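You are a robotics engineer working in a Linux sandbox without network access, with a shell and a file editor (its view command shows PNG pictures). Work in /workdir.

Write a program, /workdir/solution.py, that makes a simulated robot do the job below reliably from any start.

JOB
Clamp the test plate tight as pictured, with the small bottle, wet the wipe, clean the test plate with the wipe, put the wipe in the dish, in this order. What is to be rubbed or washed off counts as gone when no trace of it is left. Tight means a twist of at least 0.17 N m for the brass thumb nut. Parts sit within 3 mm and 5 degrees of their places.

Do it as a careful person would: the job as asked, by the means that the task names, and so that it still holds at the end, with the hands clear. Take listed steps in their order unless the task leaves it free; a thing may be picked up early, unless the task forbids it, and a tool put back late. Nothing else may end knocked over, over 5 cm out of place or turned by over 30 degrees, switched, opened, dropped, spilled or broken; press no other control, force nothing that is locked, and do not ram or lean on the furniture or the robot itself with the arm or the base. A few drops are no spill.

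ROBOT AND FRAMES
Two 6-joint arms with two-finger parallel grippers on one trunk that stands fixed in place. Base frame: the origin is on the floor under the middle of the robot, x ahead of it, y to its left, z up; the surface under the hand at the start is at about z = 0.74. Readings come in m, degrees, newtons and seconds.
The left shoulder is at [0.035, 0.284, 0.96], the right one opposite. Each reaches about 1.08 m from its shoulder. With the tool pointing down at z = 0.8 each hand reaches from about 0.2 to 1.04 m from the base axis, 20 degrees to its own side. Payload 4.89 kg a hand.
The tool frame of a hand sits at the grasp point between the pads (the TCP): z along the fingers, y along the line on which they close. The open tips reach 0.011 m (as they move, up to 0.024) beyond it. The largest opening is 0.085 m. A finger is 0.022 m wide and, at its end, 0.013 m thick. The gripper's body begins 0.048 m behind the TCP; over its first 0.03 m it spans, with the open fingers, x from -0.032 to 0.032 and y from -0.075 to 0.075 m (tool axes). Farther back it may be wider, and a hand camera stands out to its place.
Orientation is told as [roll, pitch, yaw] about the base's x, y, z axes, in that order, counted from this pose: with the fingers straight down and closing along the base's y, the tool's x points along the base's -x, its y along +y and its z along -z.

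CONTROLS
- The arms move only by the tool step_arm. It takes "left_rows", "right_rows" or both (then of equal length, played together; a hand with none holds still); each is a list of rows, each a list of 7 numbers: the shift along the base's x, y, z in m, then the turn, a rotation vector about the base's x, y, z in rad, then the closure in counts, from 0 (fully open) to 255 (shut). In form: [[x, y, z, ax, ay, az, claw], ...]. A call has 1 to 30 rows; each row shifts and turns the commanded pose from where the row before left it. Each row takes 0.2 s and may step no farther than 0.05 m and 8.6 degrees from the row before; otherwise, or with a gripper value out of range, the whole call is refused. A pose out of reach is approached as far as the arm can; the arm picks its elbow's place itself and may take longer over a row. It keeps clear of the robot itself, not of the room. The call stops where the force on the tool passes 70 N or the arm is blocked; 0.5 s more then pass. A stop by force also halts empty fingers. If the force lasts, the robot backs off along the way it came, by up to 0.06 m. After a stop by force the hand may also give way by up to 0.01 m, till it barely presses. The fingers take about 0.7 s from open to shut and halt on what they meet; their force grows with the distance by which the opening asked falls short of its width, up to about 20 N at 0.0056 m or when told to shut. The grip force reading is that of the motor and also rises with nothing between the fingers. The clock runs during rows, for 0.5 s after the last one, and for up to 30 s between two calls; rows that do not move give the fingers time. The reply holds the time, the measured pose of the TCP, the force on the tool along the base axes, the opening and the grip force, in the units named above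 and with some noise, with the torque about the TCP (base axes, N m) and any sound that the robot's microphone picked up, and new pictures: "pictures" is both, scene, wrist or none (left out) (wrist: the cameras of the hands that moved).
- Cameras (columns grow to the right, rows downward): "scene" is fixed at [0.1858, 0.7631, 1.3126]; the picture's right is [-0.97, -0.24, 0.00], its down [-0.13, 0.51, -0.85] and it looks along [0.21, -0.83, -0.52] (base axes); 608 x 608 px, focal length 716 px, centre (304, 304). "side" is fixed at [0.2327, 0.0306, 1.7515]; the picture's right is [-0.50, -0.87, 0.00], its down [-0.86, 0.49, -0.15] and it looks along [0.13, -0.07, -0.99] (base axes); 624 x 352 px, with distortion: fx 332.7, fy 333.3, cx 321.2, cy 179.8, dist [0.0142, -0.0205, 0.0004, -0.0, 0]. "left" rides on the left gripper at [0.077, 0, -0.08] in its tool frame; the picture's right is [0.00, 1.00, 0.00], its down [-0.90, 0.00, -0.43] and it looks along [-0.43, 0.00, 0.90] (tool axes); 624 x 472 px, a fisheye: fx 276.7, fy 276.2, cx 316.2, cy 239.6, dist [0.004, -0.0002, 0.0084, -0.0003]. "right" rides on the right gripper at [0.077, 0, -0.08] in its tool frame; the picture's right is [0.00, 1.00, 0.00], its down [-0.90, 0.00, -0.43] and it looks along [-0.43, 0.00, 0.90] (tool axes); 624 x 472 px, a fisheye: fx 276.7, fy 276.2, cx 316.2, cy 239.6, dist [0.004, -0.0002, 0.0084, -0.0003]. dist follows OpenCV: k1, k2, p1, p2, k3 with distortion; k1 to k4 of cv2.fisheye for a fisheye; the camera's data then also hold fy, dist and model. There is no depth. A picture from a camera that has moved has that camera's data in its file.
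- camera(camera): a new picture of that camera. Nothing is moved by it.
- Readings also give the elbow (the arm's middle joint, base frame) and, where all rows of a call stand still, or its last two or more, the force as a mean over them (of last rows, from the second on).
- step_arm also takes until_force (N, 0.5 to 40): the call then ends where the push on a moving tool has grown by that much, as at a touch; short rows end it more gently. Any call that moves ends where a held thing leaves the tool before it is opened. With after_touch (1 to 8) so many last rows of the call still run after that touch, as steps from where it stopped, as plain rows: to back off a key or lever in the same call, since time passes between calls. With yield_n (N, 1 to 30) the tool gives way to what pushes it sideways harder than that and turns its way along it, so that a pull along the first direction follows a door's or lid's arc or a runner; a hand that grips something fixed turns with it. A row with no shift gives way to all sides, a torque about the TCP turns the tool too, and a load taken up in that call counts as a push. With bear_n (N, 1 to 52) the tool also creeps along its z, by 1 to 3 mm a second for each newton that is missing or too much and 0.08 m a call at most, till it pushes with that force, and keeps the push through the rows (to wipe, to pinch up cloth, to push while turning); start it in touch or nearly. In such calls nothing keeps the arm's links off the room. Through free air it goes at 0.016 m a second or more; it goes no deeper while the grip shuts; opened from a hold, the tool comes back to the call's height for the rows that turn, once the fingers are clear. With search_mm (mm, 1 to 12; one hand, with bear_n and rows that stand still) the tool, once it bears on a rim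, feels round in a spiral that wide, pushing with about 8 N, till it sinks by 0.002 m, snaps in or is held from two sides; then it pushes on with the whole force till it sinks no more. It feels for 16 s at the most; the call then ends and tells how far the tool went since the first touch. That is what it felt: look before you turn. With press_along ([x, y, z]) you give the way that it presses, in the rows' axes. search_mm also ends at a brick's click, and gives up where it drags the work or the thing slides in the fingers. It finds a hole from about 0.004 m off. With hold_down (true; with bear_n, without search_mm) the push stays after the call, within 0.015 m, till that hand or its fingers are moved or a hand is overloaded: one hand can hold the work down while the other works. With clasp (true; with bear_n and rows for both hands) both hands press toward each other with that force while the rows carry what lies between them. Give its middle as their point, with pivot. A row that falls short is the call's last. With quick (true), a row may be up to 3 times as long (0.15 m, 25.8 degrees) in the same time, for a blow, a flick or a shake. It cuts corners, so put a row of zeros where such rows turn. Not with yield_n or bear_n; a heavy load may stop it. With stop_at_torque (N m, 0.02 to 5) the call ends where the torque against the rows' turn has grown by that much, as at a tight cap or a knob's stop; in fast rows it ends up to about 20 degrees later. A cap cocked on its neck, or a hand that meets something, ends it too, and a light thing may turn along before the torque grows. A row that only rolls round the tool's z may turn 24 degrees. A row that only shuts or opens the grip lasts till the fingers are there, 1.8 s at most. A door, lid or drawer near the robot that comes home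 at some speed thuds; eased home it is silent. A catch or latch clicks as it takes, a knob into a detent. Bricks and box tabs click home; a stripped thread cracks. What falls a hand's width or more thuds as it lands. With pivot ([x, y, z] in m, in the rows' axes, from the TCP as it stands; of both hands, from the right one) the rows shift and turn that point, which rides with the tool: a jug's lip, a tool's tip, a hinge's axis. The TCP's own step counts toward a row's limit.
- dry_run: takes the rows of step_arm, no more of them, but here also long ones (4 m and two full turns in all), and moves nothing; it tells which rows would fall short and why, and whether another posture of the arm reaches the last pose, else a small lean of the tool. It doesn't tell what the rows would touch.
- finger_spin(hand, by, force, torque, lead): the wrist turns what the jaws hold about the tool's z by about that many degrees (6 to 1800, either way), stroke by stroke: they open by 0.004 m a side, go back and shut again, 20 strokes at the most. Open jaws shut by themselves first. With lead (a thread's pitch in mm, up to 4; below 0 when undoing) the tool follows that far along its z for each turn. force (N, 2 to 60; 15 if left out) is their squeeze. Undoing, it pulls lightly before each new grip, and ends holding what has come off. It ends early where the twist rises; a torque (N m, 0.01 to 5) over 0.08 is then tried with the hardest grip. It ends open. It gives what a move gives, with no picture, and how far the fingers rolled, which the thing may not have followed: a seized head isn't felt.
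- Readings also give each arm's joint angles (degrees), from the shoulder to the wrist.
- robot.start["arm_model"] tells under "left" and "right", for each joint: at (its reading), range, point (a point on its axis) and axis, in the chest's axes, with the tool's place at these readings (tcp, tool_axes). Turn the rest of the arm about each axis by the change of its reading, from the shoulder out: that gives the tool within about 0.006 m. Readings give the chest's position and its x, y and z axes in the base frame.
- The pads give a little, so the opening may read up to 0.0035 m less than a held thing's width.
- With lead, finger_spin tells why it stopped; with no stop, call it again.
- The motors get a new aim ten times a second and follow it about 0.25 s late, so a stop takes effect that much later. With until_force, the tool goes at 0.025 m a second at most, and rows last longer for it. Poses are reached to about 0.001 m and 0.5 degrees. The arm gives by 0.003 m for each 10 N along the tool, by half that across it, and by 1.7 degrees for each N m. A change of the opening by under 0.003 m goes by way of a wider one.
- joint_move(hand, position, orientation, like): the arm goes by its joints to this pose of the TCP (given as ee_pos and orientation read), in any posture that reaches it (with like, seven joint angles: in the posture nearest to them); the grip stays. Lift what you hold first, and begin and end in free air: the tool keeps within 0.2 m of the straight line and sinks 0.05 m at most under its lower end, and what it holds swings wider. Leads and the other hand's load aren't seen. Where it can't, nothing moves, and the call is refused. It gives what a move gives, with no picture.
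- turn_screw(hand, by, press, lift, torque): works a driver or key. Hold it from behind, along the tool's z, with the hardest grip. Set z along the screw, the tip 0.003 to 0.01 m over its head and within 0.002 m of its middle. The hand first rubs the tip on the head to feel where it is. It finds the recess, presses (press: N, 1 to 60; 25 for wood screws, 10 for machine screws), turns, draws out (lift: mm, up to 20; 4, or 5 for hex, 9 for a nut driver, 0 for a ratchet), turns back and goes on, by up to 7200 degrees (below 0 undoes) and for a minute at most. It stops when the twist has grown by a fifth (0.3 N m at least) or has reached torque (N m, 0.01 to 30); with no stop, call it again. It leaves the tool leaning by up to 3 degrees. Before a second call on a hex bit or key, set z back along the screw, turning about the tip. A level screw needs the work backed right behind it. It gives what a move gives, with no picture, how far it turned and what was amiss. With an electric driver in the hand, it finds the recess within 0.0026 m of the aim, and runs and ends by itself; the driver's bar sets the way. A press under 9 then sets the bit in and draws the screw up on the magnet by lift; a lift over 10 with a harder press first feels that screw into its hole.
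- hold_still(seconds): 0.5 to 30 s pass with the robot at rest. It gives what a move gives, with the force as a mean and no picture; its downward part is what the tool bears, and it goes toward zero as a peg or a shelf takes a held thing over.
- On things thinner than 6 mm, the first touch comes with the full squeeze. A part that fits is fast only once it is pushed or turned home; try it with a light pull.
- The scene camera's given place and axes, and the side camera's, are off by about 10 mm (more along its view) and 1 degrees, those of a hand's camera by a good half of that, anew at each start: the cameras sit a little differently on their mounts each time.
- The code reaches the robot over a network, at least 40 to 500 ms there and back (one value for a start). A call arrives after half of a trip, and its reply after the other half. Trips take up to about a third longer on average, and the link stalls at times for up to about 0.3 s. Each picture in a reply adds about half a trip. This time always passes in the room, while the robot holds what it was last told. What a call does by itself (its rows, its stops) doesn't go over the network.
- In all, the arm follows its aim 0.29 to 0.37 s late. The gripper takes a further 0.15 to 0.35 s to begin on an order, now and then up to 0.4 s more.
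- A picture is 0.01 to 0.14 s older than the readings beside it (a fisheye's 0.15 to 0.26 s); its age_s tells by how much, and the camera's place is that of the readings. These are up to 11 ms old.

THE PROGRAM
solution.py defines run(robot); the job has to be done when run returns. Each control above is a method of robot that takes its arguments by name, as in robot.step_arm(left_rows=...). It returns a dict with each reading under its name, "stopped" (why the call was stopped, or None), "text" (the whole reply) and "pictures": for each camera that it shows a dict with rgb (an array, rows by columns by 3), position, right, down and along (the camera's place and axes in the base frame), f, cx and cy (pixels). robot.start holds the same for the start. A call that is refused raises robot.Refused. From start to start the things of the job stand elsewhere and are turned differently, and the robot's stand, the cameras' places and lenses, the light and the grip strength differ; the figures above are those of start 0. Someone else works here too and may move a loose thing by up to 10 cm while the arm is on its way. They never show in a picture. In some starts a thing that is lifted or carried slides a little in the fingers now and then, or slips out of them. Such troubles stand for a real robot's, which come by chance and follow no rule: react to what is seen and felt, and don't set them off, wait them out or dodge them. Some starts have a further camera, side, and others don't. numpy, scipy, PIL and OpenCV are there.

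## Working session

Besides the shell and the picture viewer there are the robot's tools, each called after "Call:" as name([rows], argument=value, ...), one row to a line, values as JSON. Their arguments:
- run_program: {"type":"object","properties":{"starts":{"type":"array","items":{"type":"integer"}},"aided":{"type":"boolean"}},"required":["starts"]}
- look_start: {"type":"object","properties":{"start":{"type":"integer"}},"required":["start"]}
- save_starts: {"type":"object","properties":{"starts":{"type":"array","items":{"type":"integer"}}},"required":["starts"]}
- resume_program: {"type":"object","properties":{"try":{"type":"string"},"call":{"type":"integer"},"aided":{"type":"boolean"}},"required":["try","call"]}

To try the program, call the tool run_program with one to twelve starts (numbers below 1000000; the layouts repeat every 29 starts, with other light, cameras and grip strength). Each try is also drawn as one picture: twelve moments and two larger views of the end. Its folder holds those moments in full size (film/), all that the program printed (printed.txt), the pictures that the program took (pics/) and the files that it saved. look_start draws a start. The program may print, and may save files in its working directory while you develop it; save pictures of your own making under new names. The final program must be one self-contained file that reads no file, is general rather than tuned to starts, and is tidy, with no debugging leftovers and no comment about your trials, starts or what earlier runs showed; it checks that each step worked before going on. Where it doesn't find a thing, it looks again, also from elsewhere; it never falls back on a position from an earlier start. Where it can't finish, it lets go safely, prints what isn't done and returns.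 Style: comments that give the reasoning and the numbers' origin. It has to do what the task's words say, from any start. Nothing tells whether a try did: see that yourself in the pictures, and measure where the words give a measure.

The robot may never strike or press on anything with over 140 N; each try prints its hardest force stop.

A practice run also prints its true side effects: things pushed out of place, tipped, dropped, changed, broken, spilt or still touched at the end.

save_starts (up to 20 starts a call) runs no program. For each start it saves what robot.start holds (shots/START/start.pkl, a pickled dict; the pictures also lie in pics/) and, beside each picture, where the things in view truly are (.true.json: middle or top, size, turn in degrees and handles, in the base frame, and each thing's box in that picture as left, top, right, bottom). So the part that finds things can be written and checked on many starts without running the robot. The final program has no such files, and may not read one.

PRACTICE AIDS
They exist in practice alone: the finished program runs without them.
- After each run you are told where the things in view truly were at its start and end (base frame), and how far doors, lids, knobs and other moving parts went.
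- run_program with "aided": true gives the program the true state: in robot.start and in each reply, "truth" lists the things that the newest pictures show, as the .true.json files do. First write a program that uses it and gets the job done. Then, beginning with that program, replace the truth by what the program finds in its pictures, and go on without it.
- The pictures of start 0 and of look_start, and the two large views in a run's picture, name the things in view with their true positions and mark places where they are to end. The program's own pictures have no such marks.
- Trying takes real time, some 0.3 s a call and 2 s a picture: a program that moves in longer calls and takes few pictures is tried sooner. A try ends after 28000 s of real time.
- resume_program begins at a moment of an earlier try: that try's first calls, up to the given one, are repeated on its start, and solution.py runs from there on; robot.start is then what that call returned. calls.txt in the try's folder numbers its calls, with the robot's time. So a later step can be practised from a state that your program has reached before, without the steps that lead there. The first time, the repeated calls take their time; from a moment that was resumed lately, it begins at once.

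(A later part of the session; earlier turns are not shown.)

```bash
cd /workdir; cat src/d.py
```

```text
# ---------------------------------------------------------------- an arm and its hand

class Arm:
    """The kinematics of an arm, from the robot's own description of it."""

    def __init__(self, start, side):
        model, chest, tool = start["arm_model"][side], np.eye(4), np.eye(4)
        chest[:3, :3], chest[:3, 3] = np.transpose(start["chest axes"]), start["chest position"]
        tool[:3, :3], tool[:3, 3] = np.transpose(model["tool_axes"]) * [-1, 1, -1], model["tcp"]
        self.used = np.any(model["axis"], 1)
        self.rest, self.hand = np.radians(model["at"])[self.used], chest @ tool
        self.points = place(chest, model["point"])[self.used]
        self.axes = np.array(model["axis"])[self.used] @ chest[:3, :3].T
        # Keep 4 degrees from each stop, the elbow from lying straight or folding onto the
        # body, and the wrist's middle joint 28 degrees from where two axes line up.
        self.limits = np.array(model["range"])[self.used] + [4, -4]
        self.limits[2], self.limits[4] = (15, 153), (28, 152)

    def forward(self, joints):
        """The hand's frame, and a point on each joint's axis and its direction."""
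        T, points, axes = np.eye(4), [], []
        for point, axis, turn in zip(self.points, self.axes, joints - self.rest):
            points.append(place(T, point))
            axes.append(T[:3, :3] @ axis)
            link = twist([0, 0, 0, *axis * turn])
            link[:3, 3] = point - link[:3, :3] @ point
            T = T @ link
        return T @ self.hand, np.array(points), np.array(axes)

    def solve(self, pose, joints):
        """Joints near the given ones that reach the pose (damped Newton steps), or None."""
        goal = frame(*pose)
        for _ in range(16):
            F, points, axes = self.forward(joints)
            miss = step_between(F, goal)
            if abs(miss).max() < 0.002:
                return joints
            J = np.r_[np.cross(axes, F[:3, 3] - points).T, axes.T]
            step = J.T @ np.linalg.solve(J @ J.T + 1e-5 * np.eye(6), miss)
            joints = joints + step * min(1, 0.6 / abs(step).max())
        return None

    def allows(self, joints, blocks):
        """Whether the joints are within their limits and the links, as balls of 0.065 m, are clear."""
        if joints is None or np.any(np.clip(np.degrees(joints), *self.limits.T) != np.degrees(joints)):
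            return False
        F, points, _ = self.forward(joints)
        links = [*np.linspace(points[2], points[3], 5), points[4], place(F, [0, 0, 0.242])]
        return gap(np.c_[links, np.full(len(links), 0.065)], blocks) > 0.005

    def strain(self, pose):
        """A cost that grows as the wrist, 0.242 m behind the TCP, comes close to the shoulder or the trunk."""
        wrist = place(frame(*pose), [0, 0, 0.242])
        return ramp(0.35 - np.hypot(*(wrist - self.points[0])[:2]), 0, 0.08) + ramp(0.3 - wrist[0], 0, 0.1)

    def posture(self, pose, blocks):
        """The joints at this pose, or None.  The last joint has under a full turn, so they are unique."""
        joints = self.rest
        for share in (0, 0.5, 1) if abs(pose[4]) > 20 else (1,):
            solved = self.solve(pose * [1, 1, 1, 1, share], joints)
            joints = joints if solved is None and share < 1 else solved
        if joints is not None:
            joints = np.r_[joints[:-1], wrap(joints[-1], 2 * np.pi)]
        return joints if self.allows(joints, blocks) else None

    def follow(self, poses, joints, blocks):
        """The joints at the end of a way through the poses, or None if the arm can't take it."""
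        for pose in subdivide(poses, 0.08, 25):
            joints = self.solve(pose, joints)
            if not self.allows(joints, blocks):
                return None
        return joints


class Hand:
    """Moves one hand and keeps its readings, its camera's calibration and what it holds."""

    def __init__(self, robot, side):
        self.robot, self.side, self.arm = robot, side, Arm(robot.start, side)
        self.sign = 1 if side == "left" else -1
        self.mount, self.bias, self.tint, self.brightness, self.base = np.eye(4), np.zeros(2), None, None, None
        self.claw, self.load, self.hold, self.release, self.sounds = 0, None, None, None, ""
        self.note(robot.start)
        self.forget_aim()

    def note(self, reply):
        self.reply = reply
        self.frame = frame(*reply[self.side + "_ee_pos"], *reply[self.side + "_orientation"][::-1])
        self.joints = np.radians(reply[self.side + "_joint angles"])[self.arm.used]
        self.opening, self.grip = reply[self.side + "_opening"], reply[self.side + "_finger_force"]
        self.sounds += str(reply.get("heard", ""))
        if self.load and "left the tool" in (reply.get("stopped") or ""):
            self.load.lose(self.frame @ self.hold)
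            self.load = None

    def forget_aim(self):
        # Rows count from the commanded pose, which can't be read.  The hand lands some 0.3 mm
        # and 0.15 degrees round it, so it is tracked here and corrected by a running mean.
        self.aim, self.landings = self.frame.copy(), 0

    @property
    def pose(self):
        return pose_of(self.aim)

    def view(self):
        return View(self.reply["pictures"][self.side], self, self.frame, self.opening)

    def from_here(self, poses):
        """The present pose and the given ones, with whole turns taken out of the first step."""
        turns = poses[0][3] - self.pose[3] - wrap(poses[0][3] - self.pose[3])
        return [self.pose] + [np.subtract(pose, [0, 0, 0, turns, 0]) for pose in poses]

    def steps(self, poses, shift, turn):
        frames = [self.aim] + [frame(*pose) for pose in subdivide(self.from_here(poses), shift, turn)]
        return [step_between(A, B) for A, B in itertools.pairwise(frames)]

    def reaches(self, poses):
        """The robot's own word on a way; it also knows its trunk and the other arm."""
        for coarse in (1, 1.5, 2.5, 4):
            steps = self.steps(poses, 0.15 * coarse, 40 * coarse)
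            if len(steps) <= 30:
                break
        try:
            reply = self.robot.dry_run(**{self.side + "_rows": [[*step.tolist(), self.claw] for step in steps]})
        except self.robot.Refused:
            return True  # too long to ask about; the way has passed this program's own checks
        return "fall short" not in reply["text"]

    def play(self, steps, claws=None, look=False, **options):
        """Send rows.  Tells whether they ended at a touch that was asked for."""
        claws = [self.claw] * len(steps) if claws is None else claws
        self.claw = claws[-1]
        rows = [[*map(float, step), int(claw)] for step, claw in zip(steps, claws)]
        # The arm is 0.37 s late and a picture 0.26 s old at most; two rows more let both catch up.
        rows += [[0.0] * 6 + [int(self.claw)]] * (2 if look else 0)
        while rows:
            part, rows = rows[:30], rows[30:]
            pictures = {"pictures": "wrist"} if look and not rows else {}
            self.note(self.robot.step_arm(**{self.side + "_rows": part}, **pictures, **options))
            for row in part:
                self.aim = stepped(self.aim, row[:6])
            stopped = self.reply["stopped"] or ""
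            if "as much as was asked" in stopped:
                way = np.array(part[0][:3]) / np.linalg.norm(part[0][:3])
                self.aim[:3, 3] += way * (way @ (self.frame - self.aim)[:3, 3])
                return True
            if stopped or "bear_n" in options or "out of reach" in self.reply["text"]:
                self.forget_aim()
            if stopped or "out of reach" in self.reply["text"]:
                raise Trouble(stopped or f"the {self.side} hand fell short")
        return False

    def move(self, *poses, claw=None, pace=0.045, look=False):
        """Go through the poses in straight lines, at most pace m in each row."""
        self.claw = self.claw if claw is None else claw
        steps = self.steps(poses, pace, min(8, 250 * pace)) or [np.zeros(6)]
        self.play(steps, look=look)
        # The motors ignore a change of aim under 1 mm or 0.5 degrees, so only larger ones teach anything.
        fresh = np.repeat([np.linalg.norm(steps[-1][:3]) > 0.004, np.linalg.norm(steps[-1][3:]) > 0.025], 3)
        self.landings = np.minimum(self.landings + fresh, 6)
        self.aim = stepped(self.aim, step_between(self.aim, self.frame) * fresh / np.maximum(self.landings, 1))

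    def lift(self, by, **options):
        self.move(raised(self.pose, by), **options)

    def lower(self, depth, force=2.5, pace=0.001):
        """Go straight down, gently; tells whether something was touched on the way."""
        count = max(1, int(np.ceil(depth / pace)))
        return self.play([[0, 0, -depth / count, 0, 0, 0]] * count, until_force=force)

    def set_claw(self, claw, look=False):
        self.play([np.zeros(6)], [claw], look)

    def close(self, claws, **options):
        """Close by these counts, one in each row, and remember the opening that lets go again."""
        self.release = self.claw
        self.play([np.zeros(6)] * len(claws), claws, **options)

    def open(self, opening=None):
        self.load, claw, self.release = None, claw_for(opening) if opening else self.release, None
        self.set_claw(claw)

    def take(self, thing):
        """Note that the thing is between the fingers, and try it with a light pull: no part weighs over 3 N."""
        self.load, self.hold = thing, inv(self.frame) @ thing.frame
        if self.play([[0, 0, 0.002, 0, 0, 0]] * 4, until_force=6):
            raise Trouble(f"the {thing.name} is held fast")

    def backed(self, by):
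        """The pose farther back along the fingers."""
        return pose_of(self.aim @ frame(z=by))

    def balls(self, opening=None):
        """The gripper and what it holds, as balls in the hand frame."""
        balls = gripper_balls(self.opening if opening is None else opening)
        return balls if self.load is None else np.r_[balls, carried(self.hold, self.load.balls)]
```

```bash
cd /workdir; cat src/e.py
```

```text
# ---------------------------------------------------------------- looking and getting about

HIGH = 0.97  # a TCP height at which the fingertips pass 30 mm over the bottle, the tallest loose thing


class Room:
    """What is known of the work place, and how a hand looks at it and moves through it.

    One hand works at a time; the other waits at the side.
    """

    def __init__(self, robot):
        self.robot, self.hands = robot, [Hand(robot, "right"), Hand(robot, "left")]
        self.hand = self.hands[0]
        self.base, self.plate, self.head_bar, self.tail_bar = make_base(), make_plate(), make_head_bar(), make_tail_bar()
        self.bottle, self.wipe, self.dish, self.nuts = make_bottle(), make_wipe(), make_dish(), [make_nut(), make_nut()]
        # What stands out best comes first, as each find hides its place from the later searches.
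        self.things = [self.bottle, self.tail_bar, self.plate, self.dish, self.wipe, self.head_bar, *self.nuts]
        self.whim, self.dice = 0.0, np.random.default_rng(0)

    def on_base(self, *pose):
        return self.base.frame @ frame(*pose)

    # ----- obstacles

    def furniture(self, *wanted):
        """The leaflet's leaning stand (wherever along the bench it is), the wall and the scrap tray.

        The stand's foot is 0.27 m or more behind the base's middle, and behind any thing that is wanted.
        """
        foot = max([0.27] + [local(self.base.frame, place(thing.frame, thing.balls[:, :3]))[:, 0].max() + 0.02
                             for thing in wanted if thing and thing.frame is not None])
        return [(self.on_base(foot, 0.06, 0, 0, 36) @ frame(0.02, 0, 0.165), (0.02, 0.34, 0.165), 0),
                (self.on_base(0.63, 0, 0), (0.1, 2, 2), 0), (self.on_base(0.05, 0.505, 0), (0.15, 0.07, 0.035), 0)]

    def blocks(self, *left_out):
        things = [thing for thing in [self.base, *self.things] if thing not in left_out]
        return [block for thing in things for block in thing.blocks()] + self.furniture(*left_out)

    def tall_blocks(self, *left_out):
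        """What the links of an arm could meet."""
        table = (self.on_base(0, 0, -0.02), (2, 2, 0.02), 0)
        return [table] + self.furniture() + ([] if self.bottle in left_out else self.bottle.blocks())

    def blockers(self, thing, level=0.0):
        """What may hide a thing that rests at this level above the table."""
        out = self.base.blocks()[:1] if level < BASE_TOP / 2 else []
        if self.hand.load not in (None, thing):
            out += self.hand.load.blocks(self.hand.frame @ self.hand.hold)
        for other in self.things:
            if other is not thing and other is not self.hand.load and other.frame is not None:
                if other is not self.plate and other.frame[2, 3] + other.size[2] > TABLE + level + 0.002:
                    # Only the wet wipe is ever looked for inside the dish.
                    solid = other is self.dish and not thing.crumpled
                    out += [(other.frame @ frame(z=0.011), other.size / 2, 0)] if solid else other.blocks()
        return out

    # ----- ways

    def route(self, hand, start, goal, joints, balls, floor, left_out=()):
        """A way up, across and down, at the lowest clear height from floor on, and the joints at its end.

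        Failing that, a higher way may take the forearm over the bottle, and a lower one reaches farther out.
        """
        blocks, short = self.blocks(*left_out), wrap(goal[3] - start[3])
        for lowest, via, turn in itertools.product(dict.fromkeys((floor, HIGH + 0.1, 0)), (False, True),
                                                   (short, short - np.copysign(360, short))):
            end = np.r_[goal[:3], start[3] + turn, goal[4]]
            middle = [np.r_[self.on_base(0.03)[:3, 3], (start[3:] + end[3:]) / 2]] if via else []
            # The way slants to an end that lies higher.
            for z in np.arange(max(min(start[2], end[2]), lowest), 1.2, 0.02):
                across = [at_height(pose, max(z, pose[2])) for pose in (start, *middle, end)]
                if gap(swept(across, balls), blocks) > 0.015:
                    arrived = hand.arm.follow([start, *across, end], joints, self.tall_blocks(*left_out))
                    if arrived is not None:
                        return [*across, end], arrived
                    break
        return None, None

    def travel(self, goal, floor=None, **options):
        """Take the working hand to a pose.  Loads stay low, so that a slip does little harm."""
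        hand = self.hand
        if floor is None:
            floor = 0 if hand.load or np.hypot(*(goal - hand.pose)[:2]) < 0.03 else HIGH
        way, _ = self.route(hand, hand.pose, goal, hand.joints, hand.balls(), floor, [hand.load])
        if way is None:
            raise Trouble(f"the {hand.side} hand has no clear way")
        hand.move(*way, **options)

    def use(self, hand):
        """Let this hand work, after the other has gone to its side."""
        if hand is not self.hand:
            self.park()
            self.hand = hand
            # The two arms' readings differ by some tenths of a mm, so each has its own base.
            self.base.frame = self.base.frame if hand.base is None else hand.base

    def park(self):
        aside = np.array([0.38, 0.55 * self.hand.sign, 1.15, 0, 0])
        if apart(self.hand.frame, frame(*aside)) > 0.01:
            self.travel(aside, claw=0)

    def choose(self, options, left_out=()):
        """The cheapest option that its arm can do, or None; that hand then is the working one.

        An option is a cost, a hand, legs and a note for the caller.  A leg is a list of poses
        that the hand goes through; from leg to leg it travels.  After a failure the costs
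        are blurred, so that the next attempt goes another way.
        """
        options = sorted(options, key=lambda option: option[0] + self.whim * self.dice.random()
                         + 0.25 * (option[1] is not self.hand))
        links, known, refusals = self.tall_blocks(*left_out), {}, 0

        def key(hand, leg):
            return hand.side, np.round(leg, 3).tobytes()

        def in_reach(hand, leg):
            if key(hand, leg) not in known:
                joints = hand.arm.posture(leg[0], links)
                known[key(hand, leg)] = joints is not None and hand.arm.follow(leg, joints, links) is not None
            return known[key(hand, leg)]

        def accepted(hand, legs):
            way = self.whole_way(hand, legs, left_out)
            if way:
                self.use(hand)
            return bool(way) and hand.reaches(way)

        for _, hand, legs, note in options:
            if refusals < 40 and all(in_reach(hand, leg) for leg in legs):
                if accepted(hand, legs):
                    return legs, note
                # Options share legs, so it pays to find out which ones are to blame.
                known.update({key(hand, leg): len(legs) > 1 and accepted(hand, [leg]) for leg in legs})
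                print("DBG refused", hand.side, [(leg[0].round(2).tolist(), known[key(hand, leg)]) for leg in legs])
                refusals += 1
        return None, None

    def whole_way(self, hand, legs, left_out):
        way, joints = [hand.pose], hand.joints
        for leg in legs:
            more, joints = self.route(hand, way[-1], leg[0], joints, gripper_balls(0.04), HIGH, left_out)
            if more is None:
                return None
            leg = [pose + more[-1] - leg[0] for pose in leg]
            way, joints = way + more + leg[1:], hand.arm.follow(leg, joints, self.tall_blocks(*left_out))
            if joints is None:
                return None
        return way[1:]

    def room_at(self, leg, balls, blocks):
        """The clearance along a leg and on the way straight down to it."""
        return gap(swept([raised(leg[0], 0.18), *leg], balls), blocks)

    # ----- looking

    def look(self, *poses, **options):
        """A picture from the working hand, after it has gone through these poses."""
        self.hand.move(*poses or [self.hand.pose], look=True, **options)
        return self.last_view()

    def last_view(self):
        view = self.hand.view()
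        view.balance(self.base.frame)
        return view

    def look_down(self, F, height, hands=None):
        """A picture of a spot from the given height over it, with the hand turned as little as may be."""
        options, blocks = [], self.blocks()
        for hand, yaw, more in itertools.product(hands or self.hands, range(-180, 180, 30), (0, 0.05, 0.1, 0.15)):
            # The camera sits 0.077 m behind the TCP and the fingers hide what lies ahead of it.
            pose = pose_of(frame(*F[:3, 3], yaw) @ frame(0.03, 0, height + more))
            if self.room_at([pose], gripper_balls(0.085), blocks) > 0.015:
                options.append((abs(wrap(yaw - hand.pose[3])) / 720 + 4 * more, hand, [[pose]], None))
        legs, _ = self.choose(options)
        if legs is None:
            raise Trouble("no place to look from")
        self.travel(legs[0][0], claw=0, look=True)
        return self.last_view()

    def find_base(self):
        """Find the base in pictures from high up, before the table's colour is known."""
        views = []
        for x, y in ((0.42, 0.22), (0.58, 0.2), (0.4, 0.32)):
            for hand in self.hands:
                hand.move(at_height(hand.pose, 1.1), np.array([x, y * hand.sign, 1.1, 0, 0]), claw=0, look=True)
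                views.append(hand.view())
                views[-1].table_colour = np.percentile(views[-1].rgb.mean(2)[views[-1].free_pixels() > 0], 85)
            for score, F in likely_places(self.base, views, (frame(z=TABLE), (0.15, 0.95), (-0.45, 0.45)), [], 0.008):
                # The floor beside the table is dark too, but it has no such edges.
                fits = [fit(self.base.edges, F, [view], [0.03, 0.03, 0.02, 0, 0, 0.1], 0.02) for view in views]
                F, quality = max(fits, key=lambda result: result[1])
                if score > 0.3 and quality > 0.6:
                    # The studs are on the side away from the robot.
                    self.base.frame = frame(*F[:2, 3], TABLE, wrap(yaw_of(F), 180))
                    for view in views:
                        view.balance(self.base.frame)
                    return views
        raise Trouble("the base is not to be seen")

    def survey(self, hand):
        """Pictures of the whole work place; the first ones of a hand also calibrate its camera."""
        self.use(hand)
        views, s = [], hand.sign
        for x, y, z, yaw in ((0.05, 0.22, 0.26, 0), (0.16, 0.15, 0.29, 0), (0.03, -0.04, 0.24, -80),
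                             (0.05, 0, 0.24, 0), (0.03, 0.04, 0.24, 80)):
            blur = self.whim * self.dice.uniform(-0.05, 0.05, 2)
            pose = pose_of(self.on_base(x + blur[0], y * s + blur[1], z, yaw * s))
            if self.choose([(0, hand, [[pose]], None)])[0]:
                self.travel(pose, claw=0, look=True)
                views.append(self.last_view())
        if hand.base is None:
            self.calibrate(views, 0.025)
        return views

    def calibrate(self, views, reach):
        """Fit the camera's mount, given to about 6 mm and 0.6 degrees, together with the base's place."""
        # The camera's given place is off against the tool's reading by a constant 1 mm or so.
        # Turning the hand tells that from its lever; the ridge term holds both where it hasn't turned.
        A = np.concatenate([np.c_[view.hand_frame[:2, :2], np.eye(2)] for view in views])
        b = np.concatenate([(view.given - view.hand_frame @ frame(-0.077))[:2, 3] for view in views])
        self.hand.bias = np.linalg.solve(A.T @ A + 0.003 * np.eye(4), A.T @ b)[2:]
        spread = [0.05, 0.05, 0, 0, 0, 0.2] + [0.01] * 3 + [0.02] * 3
        F, before = self.base.frame, self.hand.mount
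        for window in (reach, 0.002):
            F, quality = fit(self.base.edges, F, views, spread, window, self.blockers(self.base, BASE_TOP))
        print(f"DBG calibrate {self.hand.side} q={quality:.2f} base {pose_of(F).round(4)} bias {(self.hand.bias * 1e3).round(2)}")
        if quality < 0.7:
            self.hand.mount = before
            raise Trouble("the base's edges don't fit the pictures")
        self.hand.base = self.base.frame = F

    def find(self, thing, views, near=None):
        """Search the views for a thing, on the table and on the base, everywhere or near a frame."""
        results = []
        for level in (0, BASE_TOP):
            limits = np.array([(-0.18, 0.38), (-0.42, 0.5)] if level == 0 else [(-0.2, 0.2), (-0.24, 0.24)])
            if near is not None:
                middle, reach = local(self.base.frame, near[:3, 3])[:2, None], 0.12 + thing.size[0] / 2
                limits = np.clip(limits, middle - reach, middle + reach)
            if np.diff(limits).min() > 0.03 and (level == 0 or max(results)[0] < 0.6):
                # A plate that is wedged under the base sinks out of sight up to 0.1 m from it.
                beside_base = (lambda x, y: (abs(x) < 0.2) & (abs(y) < 0.235)) if thing is self.plate else None
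                merit, F = search(thing, views, (self.on_base(0, 0, level), *limits), self.blockers(thing, level),
                                  doubtful=None if level else beside_base)
                twins = [nut.frame for nut in self.nuts if thing in self.nuts and nut is not thing]
                if F is not None and all(other is None or apart(F, other) > 0.015 for other in twins):
                    results.append((merit, level, F))
            results.append((0, -1 - level, None))
        merit, _, thing.frame = max(results, key=lambda result: result[0])
        print(f"DBG find {thing.name} merit {merit:.2f}", None if thing.frame is None else pose_of(thing.frame).round(4))
        if thing is self.bottle and thing.frame is not None:
            thing.frame = turn_to_lid(thing.frame, views)

    def locate(self, *things):
        """Make sure that the places of these things are known, with new surveys if need be."""
        views = []
        for thing in self.things:
            if thing.frame is None and thing.hint is not None:
                near, thing.hint = thing.hint, None
                self.find(thing, [self.look_down(near, 0.26)], near)
        for hand in sorted(self.hands, key=lambda hand: hand is not self.hand):
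            if any(thing.frame is None for thing in things):
                views += self.survey(hand)
                for thing in self.things:
                    if thing.frame is None:
                        self.find(thing, views)
        for thing in things:
            if thing.frame is None:
                raise Trouble(f"the {thing.name} is not to be seen")

    def check(self, thing, view, leeway=0.008):
        """Measure a thing again in a close picture; it is a trouble if it isn't where it was."""
        before = thing.frame
        F, quality = settle(thing, before, [view], self.blockers(thing, before[2, 3] - TABLE))
        print(f"DBG check {thing.name} q={quality:.2f} moved {(local(before, F[:3, 3]) * 1e3).round(1)} {wrap(yaw_of(F) - yaw_of(before)):.2f}")
        if quality > (0.75 if thing is self.plate else 0.5):
            thing.frame = F
        else:
            self.find(thing, [view], before)
        if thing.frame is None:
            thing.lose(before)
        if thing.frame is None or apart(thing.frame, before) > leeway:
            raise Trouble(f"the {thing.name} is not where it was")
        turn = wrap(yaw_of(thing.frame) - yaw_of(before))
        if thing is not self.bottle:
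            # Keep calling the same end x, so that a planned grip stays the same.
            thing.frame = thing.frame @ frame(yaw=(wrap(turn, thing.period) if thing.period else 0) - turn)
        if abs(wrap(yaw_of(thing.frame) - yaw_of(before))) > (25 if thing is self.bottle else 6):
            raise Trouble(f"the {thing.name} has been turned")

    def look_at_bottle(self):
        """Only a look from above tells for sure which way the lid hangs."""
        self.locate(self.bottle)
        view = self.look_down(self.bottle.frame, 0.26)
        self.check(self.bottle, view, 0.03)
        self.bottle.frame = turn_to_lid(self.bottle.frame, [view])
        return view

    def get_acquainted(self):
        """Find the base, calibrate both cameras and find all loose things."""
        views = self.find_base()
        self.hand = self.hands[1]
        for hand in self.hands:
            own = self.survey(hand)
            if self.bottle.frame is None:
                self.find(self.bottle, own + [view for view in views if view.hand is hand])
            if self.bottle.frame is not None:
                # Views from close by pin down the camera's shift, which far ones mix up with its turn.
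                for y, yaw in ((0.03, 70), (0.03, -70), (0, 0)):
                    pose = pose_of(self.on_base(0, y, 0.1, yaw * hand.sign))
                    if self.room_at([pose], gripper_balls(0.085), self.blocks()) > 0.04:
                        if self.choose([(0, hand, [[pose]], None)])[0]:
                            self.travel(pose, look=True)
                            own.append(self.last_view())
                self.calibrate(own, 0.002)
            views += own
        for thing in self.things:
            thing.frame = None
        for thing in self.things:
            self.find(thing, views)
```

```bash
cd /workdir; cat src/f.py src/g.py
```

```text
# ---------------------------------------------------------------- picking up and fitting parts

def cramped(room):
    """The cost of little clearance: 1 where things touch, 0 from 10 mm on."""
    return 1 - ramp(room, 0, 0.01)


class Handling(Room):
    """Picking things up, measuring them in the hand and setting them down."""

    def plan(self, thing, grips, width, endings):
        """Choose a hand, a grip and an ending for a thing; the bottle is moved if it is in the way.

        A grip is a cost and the hand's frame in the thing's frame; endings(grip) gives a cost,
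        a leg and a note for each way to finish.  Gives the grip, the opening, the leg and the note.
        """
        self.locate(thing, self.bottle)
        for left_out in ([thing], [thing, self.bottle], [thing]):
            around, tall, options, rooms = self.blocks(*left_out), self.tall_blocks(*left_out)[1:], [], {}
            for (cost, grip), slack in itertools.product(grips, (0.012, 0.006)):
                opening = min(width + slack, 0.085)
                pick, balls = pose_of(thing.frame @ grip), gripper_balls(opening)
                room = self.room_at([pick], balls, around)
                for more, leg, note in endings(grip) if room > -0.002 else []:
                    key = np.round(leg, 3).tobytes()
                    if key not in rooms:
                        rooms[key] = self.room_at(leg, balls, tall)
                    if rooms[key] > 0.003:
                        total = cost + more + 2 * cramped(room) + cramped(rooms[key] / 2) + 0.4 * (slack < 0.01)
                        options += [(total + hand.arm.strain(pick) + hand.arm.strain(leg[0]), hand,
                                     [[raised(pick, 0.12), pick], leg], (grip, opening, leg, note))
                                    for hand in self.hands]
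            legs, choice = self.choose(options, left_out)
            if legs and self.bottle in left_out:
                self.shift_bottle(np.concatenate([swept(leg, gripper_balls(choice[1])) for leg in legs]))
            elif legs:
                print(f"DBG plan {thing.name} {self.hand.side} pick {legs[0][1].round(3)} put {legs[1][0].round(3)} open {choice[1]:.3f}")
                return choice
            elif self.bottle in left_out:
                break
        raise Trouble(f"no way to take the {thing.name}")

    def approach(self, thing, grip, opening):
        """Come down to 35 mm over a grip, and look twice on the way: someone may have moved the thing."""
        self.travel(raised(pose_of(thing.frame @ grip), 0.12), claw=claw_for(opening), look=True)
        self.check(thing, self.last_view())
        self.check(thing, self.look(raised(pose_of(thing.frame @ grip), 0.035)))

    def pick(self, thing, grip, opening):
        hand = self.hand
        self.approach(thing, grip, opening)
        hand.move(raised(pose_of(thing.frame @ grip), 0.026))
        if hand.lower(0.026, force=4, pace=0.003):
            raise Trouble(f"the fingers met something beside the {thing.name}")
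        hand.close([255])
        hand.take(thing)
        hand.lift(0.022, pace=0.01, look=True)
        self.measure_hold()

    def measure_hold(self):
        """Fit the held thing in the last picture.  Between flat pads it can slide and swing, but hardly turn."""
        hand, view = self.hand, self.last_view()
        thing, F = hand.load, hand.frame @ hand.hold
        # One picture can't tell how far off a small round thing is, so its height is taken as known.
        spread = [0.01, 0.002, 0.004, 0.01, 0.1, 0.02] if thing.period else [0.003, 0.003]
        for reach in (0.003, 0.008, 0.016):
            fitted, quality = fit(thing.edges, F, [view], spread, reach)
            if quality > 0.5:
                hand.hold = inv(hand.frame) @ fitted
                print(f"DBG hold {thing.name} q={quality:.2f} reach {reach} {(hand.hold[:3, 3] * 1e3).round(1)} {pose_of(hand.hold)[3:].round(2)} roll {np.degrees(hand.hold[2, 1]):.2f} op {hand.opening} f {hand.grip}")
                return
        print(f"DBG hold {thing.name} q={quality:.2f} FAILED")
        raise Trouble(f"the {thing.name} is not in the fingers as it should be")

    def pose_for(self, F, anchor=(0, 0, 0)):
        """The hand's pose that brings what it holds to the frame F, exactly so at the anchor point."""
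        pose = pose_of(F @ inv(self.hand.hold))
        pose[:3] += place(F, anchor) - place(frame(*pose) @ self.hand.hold, anchor)
        return pose

    def line_up(self, pose):
        """Go to a pose and see that the turn is right within 0.15 degrees, which is 0.3 mm at a bar's end."""
        hand = self.hand
        for _ in range(5):
            hand.move(pose + [0, 0, 0.006, 2, 0], pose)
            if not hand.load.period or abs(wrap(yaw_of(hand.frame) - pose[3])) < 0.15:
                break

    def thread(self, target, anchor, entry, depth, enough):
        """Lower the held part over its studs, whose tops are entry m above the target frame.

        It is on once it has sunk enough (m) below their tops; it goes depth (m) below them at most.
        The holes have about 0.5 mm of play, so a miss is followed by tries in a widening spiral.
        """
        hand, thing = self.hand, self.hand.load
        self.travel(self.pose_for(target @ frame(z=entry + 0.006), anchor), look=True)
        for attempt in range(16):
            self.measure_hold()
            radius, angle = 0.0004 * np.sqrt(max(attempt - 1, 0)), 2.4 * attempt
            aside = frame(radius * np.cos(angle), radius * np.sin(angle), entry + 0.004)
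            self.line_up(self.pose_for(target @ aside, anchor))
            touched = hand.lower(0.004 + depth)
            sunk = target[2, 3] + entry - place(hand.frame @ hand.hold, anchor)[2]
            if 0.002 < sunk < enough:
                # It has entered and only rubs on the studs.
                print(f"DBG push on from {sunk * 1e3:.1f}")
                hand.lower(depth - sunk, force=6)
                sunk = target[2, 3] + entry - place(hand.frame @ hand.hold, anchor)[2]
            print(f"DBG thread {thing.name} try {attempt} touched {touched} sunk {sunk * 1e3:.1f} at {(local(target, place(hand.frame @ hand.hold, anchor)) * 1e3).round(2)} yaw {wrap(yaw_of(hand.frame @ hand.hold) - yaw_of(target)):.2f} F {hand.reply[hand.side + '_ft_force']}")
            if sunk > enough:
                return
            hand.lift(0.006 + sunk, look=True)
        raise Trouble(f"the {thing.name} doesn't go on")

    def let_go(self, F, opening=None):
        """Open the fingers and draw them back; F is where the thing should now be."""
        hand, thing = self.hand, self.hand.load
        thing.frame = F
        hand.open(opening)
        hand.move(hand.backed(0.08 if thing is self.bottle else 0.04), pace=0.012, look=thing is self.bottle)

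    def set_down(self, F):
        """Set the held thing down by touch, as it may have slid in the fingers."""
        self.travel(raised(self.pose_for(F), 0.015))
        self.hand.lower(0.04, force=2, pace=0.002)
        self.let_go(F)

    def recover(self):
        """After a trouble: put back what is held, and get the hand up and clear."""
        hand, thing = self.hand, self.hand.load
        hand.forget_aim()
        if thing:
            self.set_down(thing.frame)
            thing.lose(thing.frame)
        elif hand.pose[2] < TABLE + 0.15:
            if hand.release is not None:
                hand.open()
            hand.move(hand.backed(0.08), pace=0.02)
        hand.release = None

    def press(self, F, force):
        """Press on a spot with the shut fingertips; gives the height at which it holds, counted from F."""
        hand, over = self.hand, raised(pose_of(F), tip_depth(0) + 0.02)
        self.travel(over, claw=255)
        hand.lower(0.03, force=2)
        hand.lower(0.02, force=force)
        hand.lift(0.001)
        height = hand.frame[2, 3] - tip_depth(0) - F[2, 3]
        print(f"DBG press height {height * 1e3:.1f} F {hand.reply[hand.side + '_ft_force']}")
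        hand.lift(0.04)
        return height


# ---------------------------------------------------------------- the bottle

NOZZLE = 0.153
# Round the body from the side, the fingers 30 degrees below level.  The hand can then turn the
# bottle over by pitching alone, and the camera under it passes 33 mm over the table.
SIDE_GRIP = frame(z=0.085, pitch=-60) @ frame(z=0.005)


class Pouring(Handling):
    """Moving the bottle, and wetting the wipe with it.  It is always set down turned as it was."""

    def __init__(self, robot):
        super().__init__(robot)
        self.shifted, self.wet = np.zeros(3), False

    def bottle_spots(self, keep_clear, farthest=1.0):
        """Costs and frames of free spots on the table, those nearest to the bottle's own place first."""
        home = self.bottle.frame.copy()
        home[:3, 3] -= self.shifted
        around, spots = self.blocks(self.bottle), []
        for radius in (0, 0.015, 0.03, 0.06, 0.09, 0.12, 0.16, 0.2, 0.3):
            for turn in np.arange(0, 2 * np.pi, 0.02 / radius if radius else 7):
                F = frame(radius * np.cos(turn), radius * np.sin(turn)) @ home
                x, y, _ = local(self.base.frame, F[:3, 3])
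                room = gap(carried(F, self.bottle.balls), around)
                # Its foot stays on the table, whose edges run 0.11 m before the base's middle and 0.29 m to its right.
                if radius <= farthest and (radius == 0 or x > -0.08 and y > -0.26 and room > 0.006):
                    if room > -0.003 and gap(keep_clear, self.bottle.blocks(F)) > 0.012:
                        spots.append((3 * radius + 0.5 * (radius > 0.035) + 0.3 * cramped(room / 2), F))
        return sorted(spots, key=lambda spot: spot[0])[:25]

    def pours(self):
        """Costs and legs that turn the bottle over by 140 degrees, its nozzle staying over the wipe."""
        balls = np.r_[gripper_balls(0.05), carried(inv(SIDE_GRIP), self.bottle.balls[:-1])]
        around, out = self.blocks(self.bottle) + self.tall_blocks()[:1], []
        for yaw in range(-180, 180, 15):
            # The jet leaves aslant and lands 12 mm farther on.
            over, leg = frame(*self.wipe.frame[:2, 3], TABLE, yaw) @ frame(-0.012), []
            for tilt, lowest in ((0, 0.213), (30, 0.19), (60, 0.15), (90, 0.1), (115, 0.06), (140, 0.038)):
                pose = pose_of(over @ frame(z=lowest, pitch=tilt) @ frame(z=-NOZZLE) @ SIDE_GRIP)
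                more = [z for z in (0, 0.01, 0.02, 0.04) if gap(swept([raised(pose, z)], balls), around) > 0.015]
                leg += [raised(pose, z) for z in more[:1]]
            if len(leg) == 6 and gap(swept(leg, balls), around) > 0.008:
                out.append((30 * more[0], leg))
        return out

    def take_bottle(self, spots, pours=((0, None),)):
        """Choose a hand, a side, a way to pour and a spot, and pick up the bottle; gives the last two."""
        bottle, options = self.bottle, []
        around, fingers = self.blocks(bottle), gripper_balls(0.085)
        for side in range(-180, 180, 15):
            grip = frame(yaw=side) @ SIDE_GRIP

            def reach_in(cost, F):
                leg = [pose_of(F @ grip @ frame(z=back)) for back in (0.08, 0)]
                room = self.room_at(leg, fingers, around + bottle.blocks(F))
                return [(cost + cramped(room), leg, F)] if room > 0.001 else []

            # The open lid must not hang down into the wipe: it takes up to 20 mm more if it points ahead.
            # Pointing back, it comes close to the hand.
            lid, lid_back = np.clip(np.cos(np.radians([side, side + 180])), 0, 1)
            for cost, take, _ in reach_in(0.3 * lid_back, bottle.frame):
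                puts = sorted((put for spot in spots for put in reach_in(*spot)), key=lambda put: put[0])[:4]
                for (more, put, F), (most, pour), hand in itertools.product(puts, pours, self.hands):
                    pour = pour and [raised(pose, 0.02 * lid) for pose in pour]
                    legs = [take] + ([pour + pour[-2::-1]] if pour else []) + [put[::-1]]
                    strain = sum(hand.arm.strain(leg[0]) for leg in legs) / 2
                    total = cost + more + most + strain + (0.6 * lid if pour else 0)
                    options.append((total, hand, legs, (pour, F)))
        legs, choice = self.choose(options, [bottle])
        if legs is None:
            raise Trouble("no way to take the bottle")
        print(f"DBG plan bottle {self.hand.side}", *[leg[0].round(3) for leg in legs])
        hand, (before, grip) = self.hand, legs[0]
        self.travel(before, claw=0, look=True)
        self.see_cap()
        hand.move(grip, pace=0.015)
        # It squirts when squeezed.  The pads meet it at 109 counts, and each count more adds 1.2 N.
        hand.close([90, 116])
        while hand.grip < 5 and hand.claw < 128:
            hand.set_claw(hand.claw + 4)
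        print(f"DBG grasp {hand.claw} {hand.opening} {hand.grip}")
        if abs(hand.opening - 0.049) > 0.004 or hand.grip < 3:
            bottle.lose(bottle.frame)
            raise Trouble("the bottle is not between the fingers")
        hand.take(bottle)
        hand.lift(0.02, pace=0.008)
        return choice

    def see_cap(self):
        """From the side, the cap shows if the bottle stands upright where it should."""
        view = self.last_view()
        s, h = np.meshgrid(np.arange(-0.027, 0.028, 0.002), np.arange(0.135, 0.144, 0.002))
        facing = frame(*self.bottle.frame[:3, 3], self.hand.pose[3])
        navy = navy_tone(view.colours(place(facing, np.stack([0 * s, s, h], -1)))[0])
        inside, beside = navy[abs(s) < 0.011].mean(), navy[abs(s) > 0.021].mean()
        print(f"DBG cap {inside:.2f} {beside:.2f}")
        if inside < 0.6 or beside > 0.55:
            self.bottle.lose(self.bottle.frame)
            raise Trouble("the bottle is not where it should be")

    def put_bottle(self, F):
        self.shifted += F[:3, 3] - self.bottle.frame[:3, 3]
        self.bottle.frame = F
        self.set_down(F)
        self.see_cap()

    def shift_bottle(self, needed):
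        """Move the bottle out of the balls that a hand needs, and at once out of the way of the nuts."""
        self.look_at_bottle()
        spin = carried(self.base.frame, np.array([(STUD_X, y, 0.13, 0.1) for y in (-STUD_Y, STUD_Y)]))
        spots = self.bottle_spots(np.r_[needed, spin]) + [(cost + 0.7, F) for cost, F in self.bottle_spots(needed)]
        self.put_bottle(self.take_bottle(spots)[1])

    def return_bottle(self):
        if np.linalg.norm(self.shifted) > 0.035:
            self.look_at_bottle()
            self.put_bottle(self.take_bottle(self.bottle_spots(np.zeros((1, 4)), 0.035))[1])

    def wipe_shades(self, view):
        """How bright the wipe's middle is, spot by spot, compared with the table."""
        u, v = np.mgrid[-0.028:0.029:0.004, -0.028:0.029:0.004]
        rgb, seen = view.colours(place(self.wipe.frame, np.stack([u, v, 0 * u + 0.004], -1)))
        return np.where(seen, rgb.mean(-1), np.nan)

    def wet_wipe(self):
        """Squeeze the bottle over the wipe, harder each time, till the wipe has turned dark."""
        if self.wet:
            return
        self.locate(self.wipe)
        self.check(self.wipe, self.look_down(self.wipe.frame, 0.22), 0.03)
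        print("DBG shades from above", np.nanpercentile(self.wipe_shades(self.last_view()), [10, 50, 90]).round(2))
        self.look_at_bottle()
        over_wipe = carried(self.wipe.frame, np.array([(0, 0, 0.1, 0.065)]))
        spots = self.bottle_spots(over_wipe, 0.035) + self.bottle_spots(over_wipe)
        pour, spot = self.take_bottle(spots, self.pours())
        hand = self.hand
        self.travel(pour[0], look=True, pace=0.025)
        self.check(self.wipe, self.last_view())
        dry = self.wipe_shades(self.last_view())
        for harder in (0, 4, 4, 4, 4):
            hand.move(*pour[1:], pace=0.025)
            hand.play([np.zeros(6)] * 5, [hand.claw + harder] * 5)
            force = hand.grip
            darker = self.wipe_shades(self.look(*pour[-2::-1], pace=0.025)) / dry
            print("DBG wet", hand.claw, force, np.nanpercentile(darker, [10, 30, 50, 70, 90]).round(2), np.nanmedian(dry).round(2))
            # Soaked, it is a third darker.
            self.wet = np.nanmedian(darker) < 0.8
            if self.wet:
                break
        self.put_bottle(spot)
        if not self.wet:
            raise Trouble("the wipe stays dry")
```

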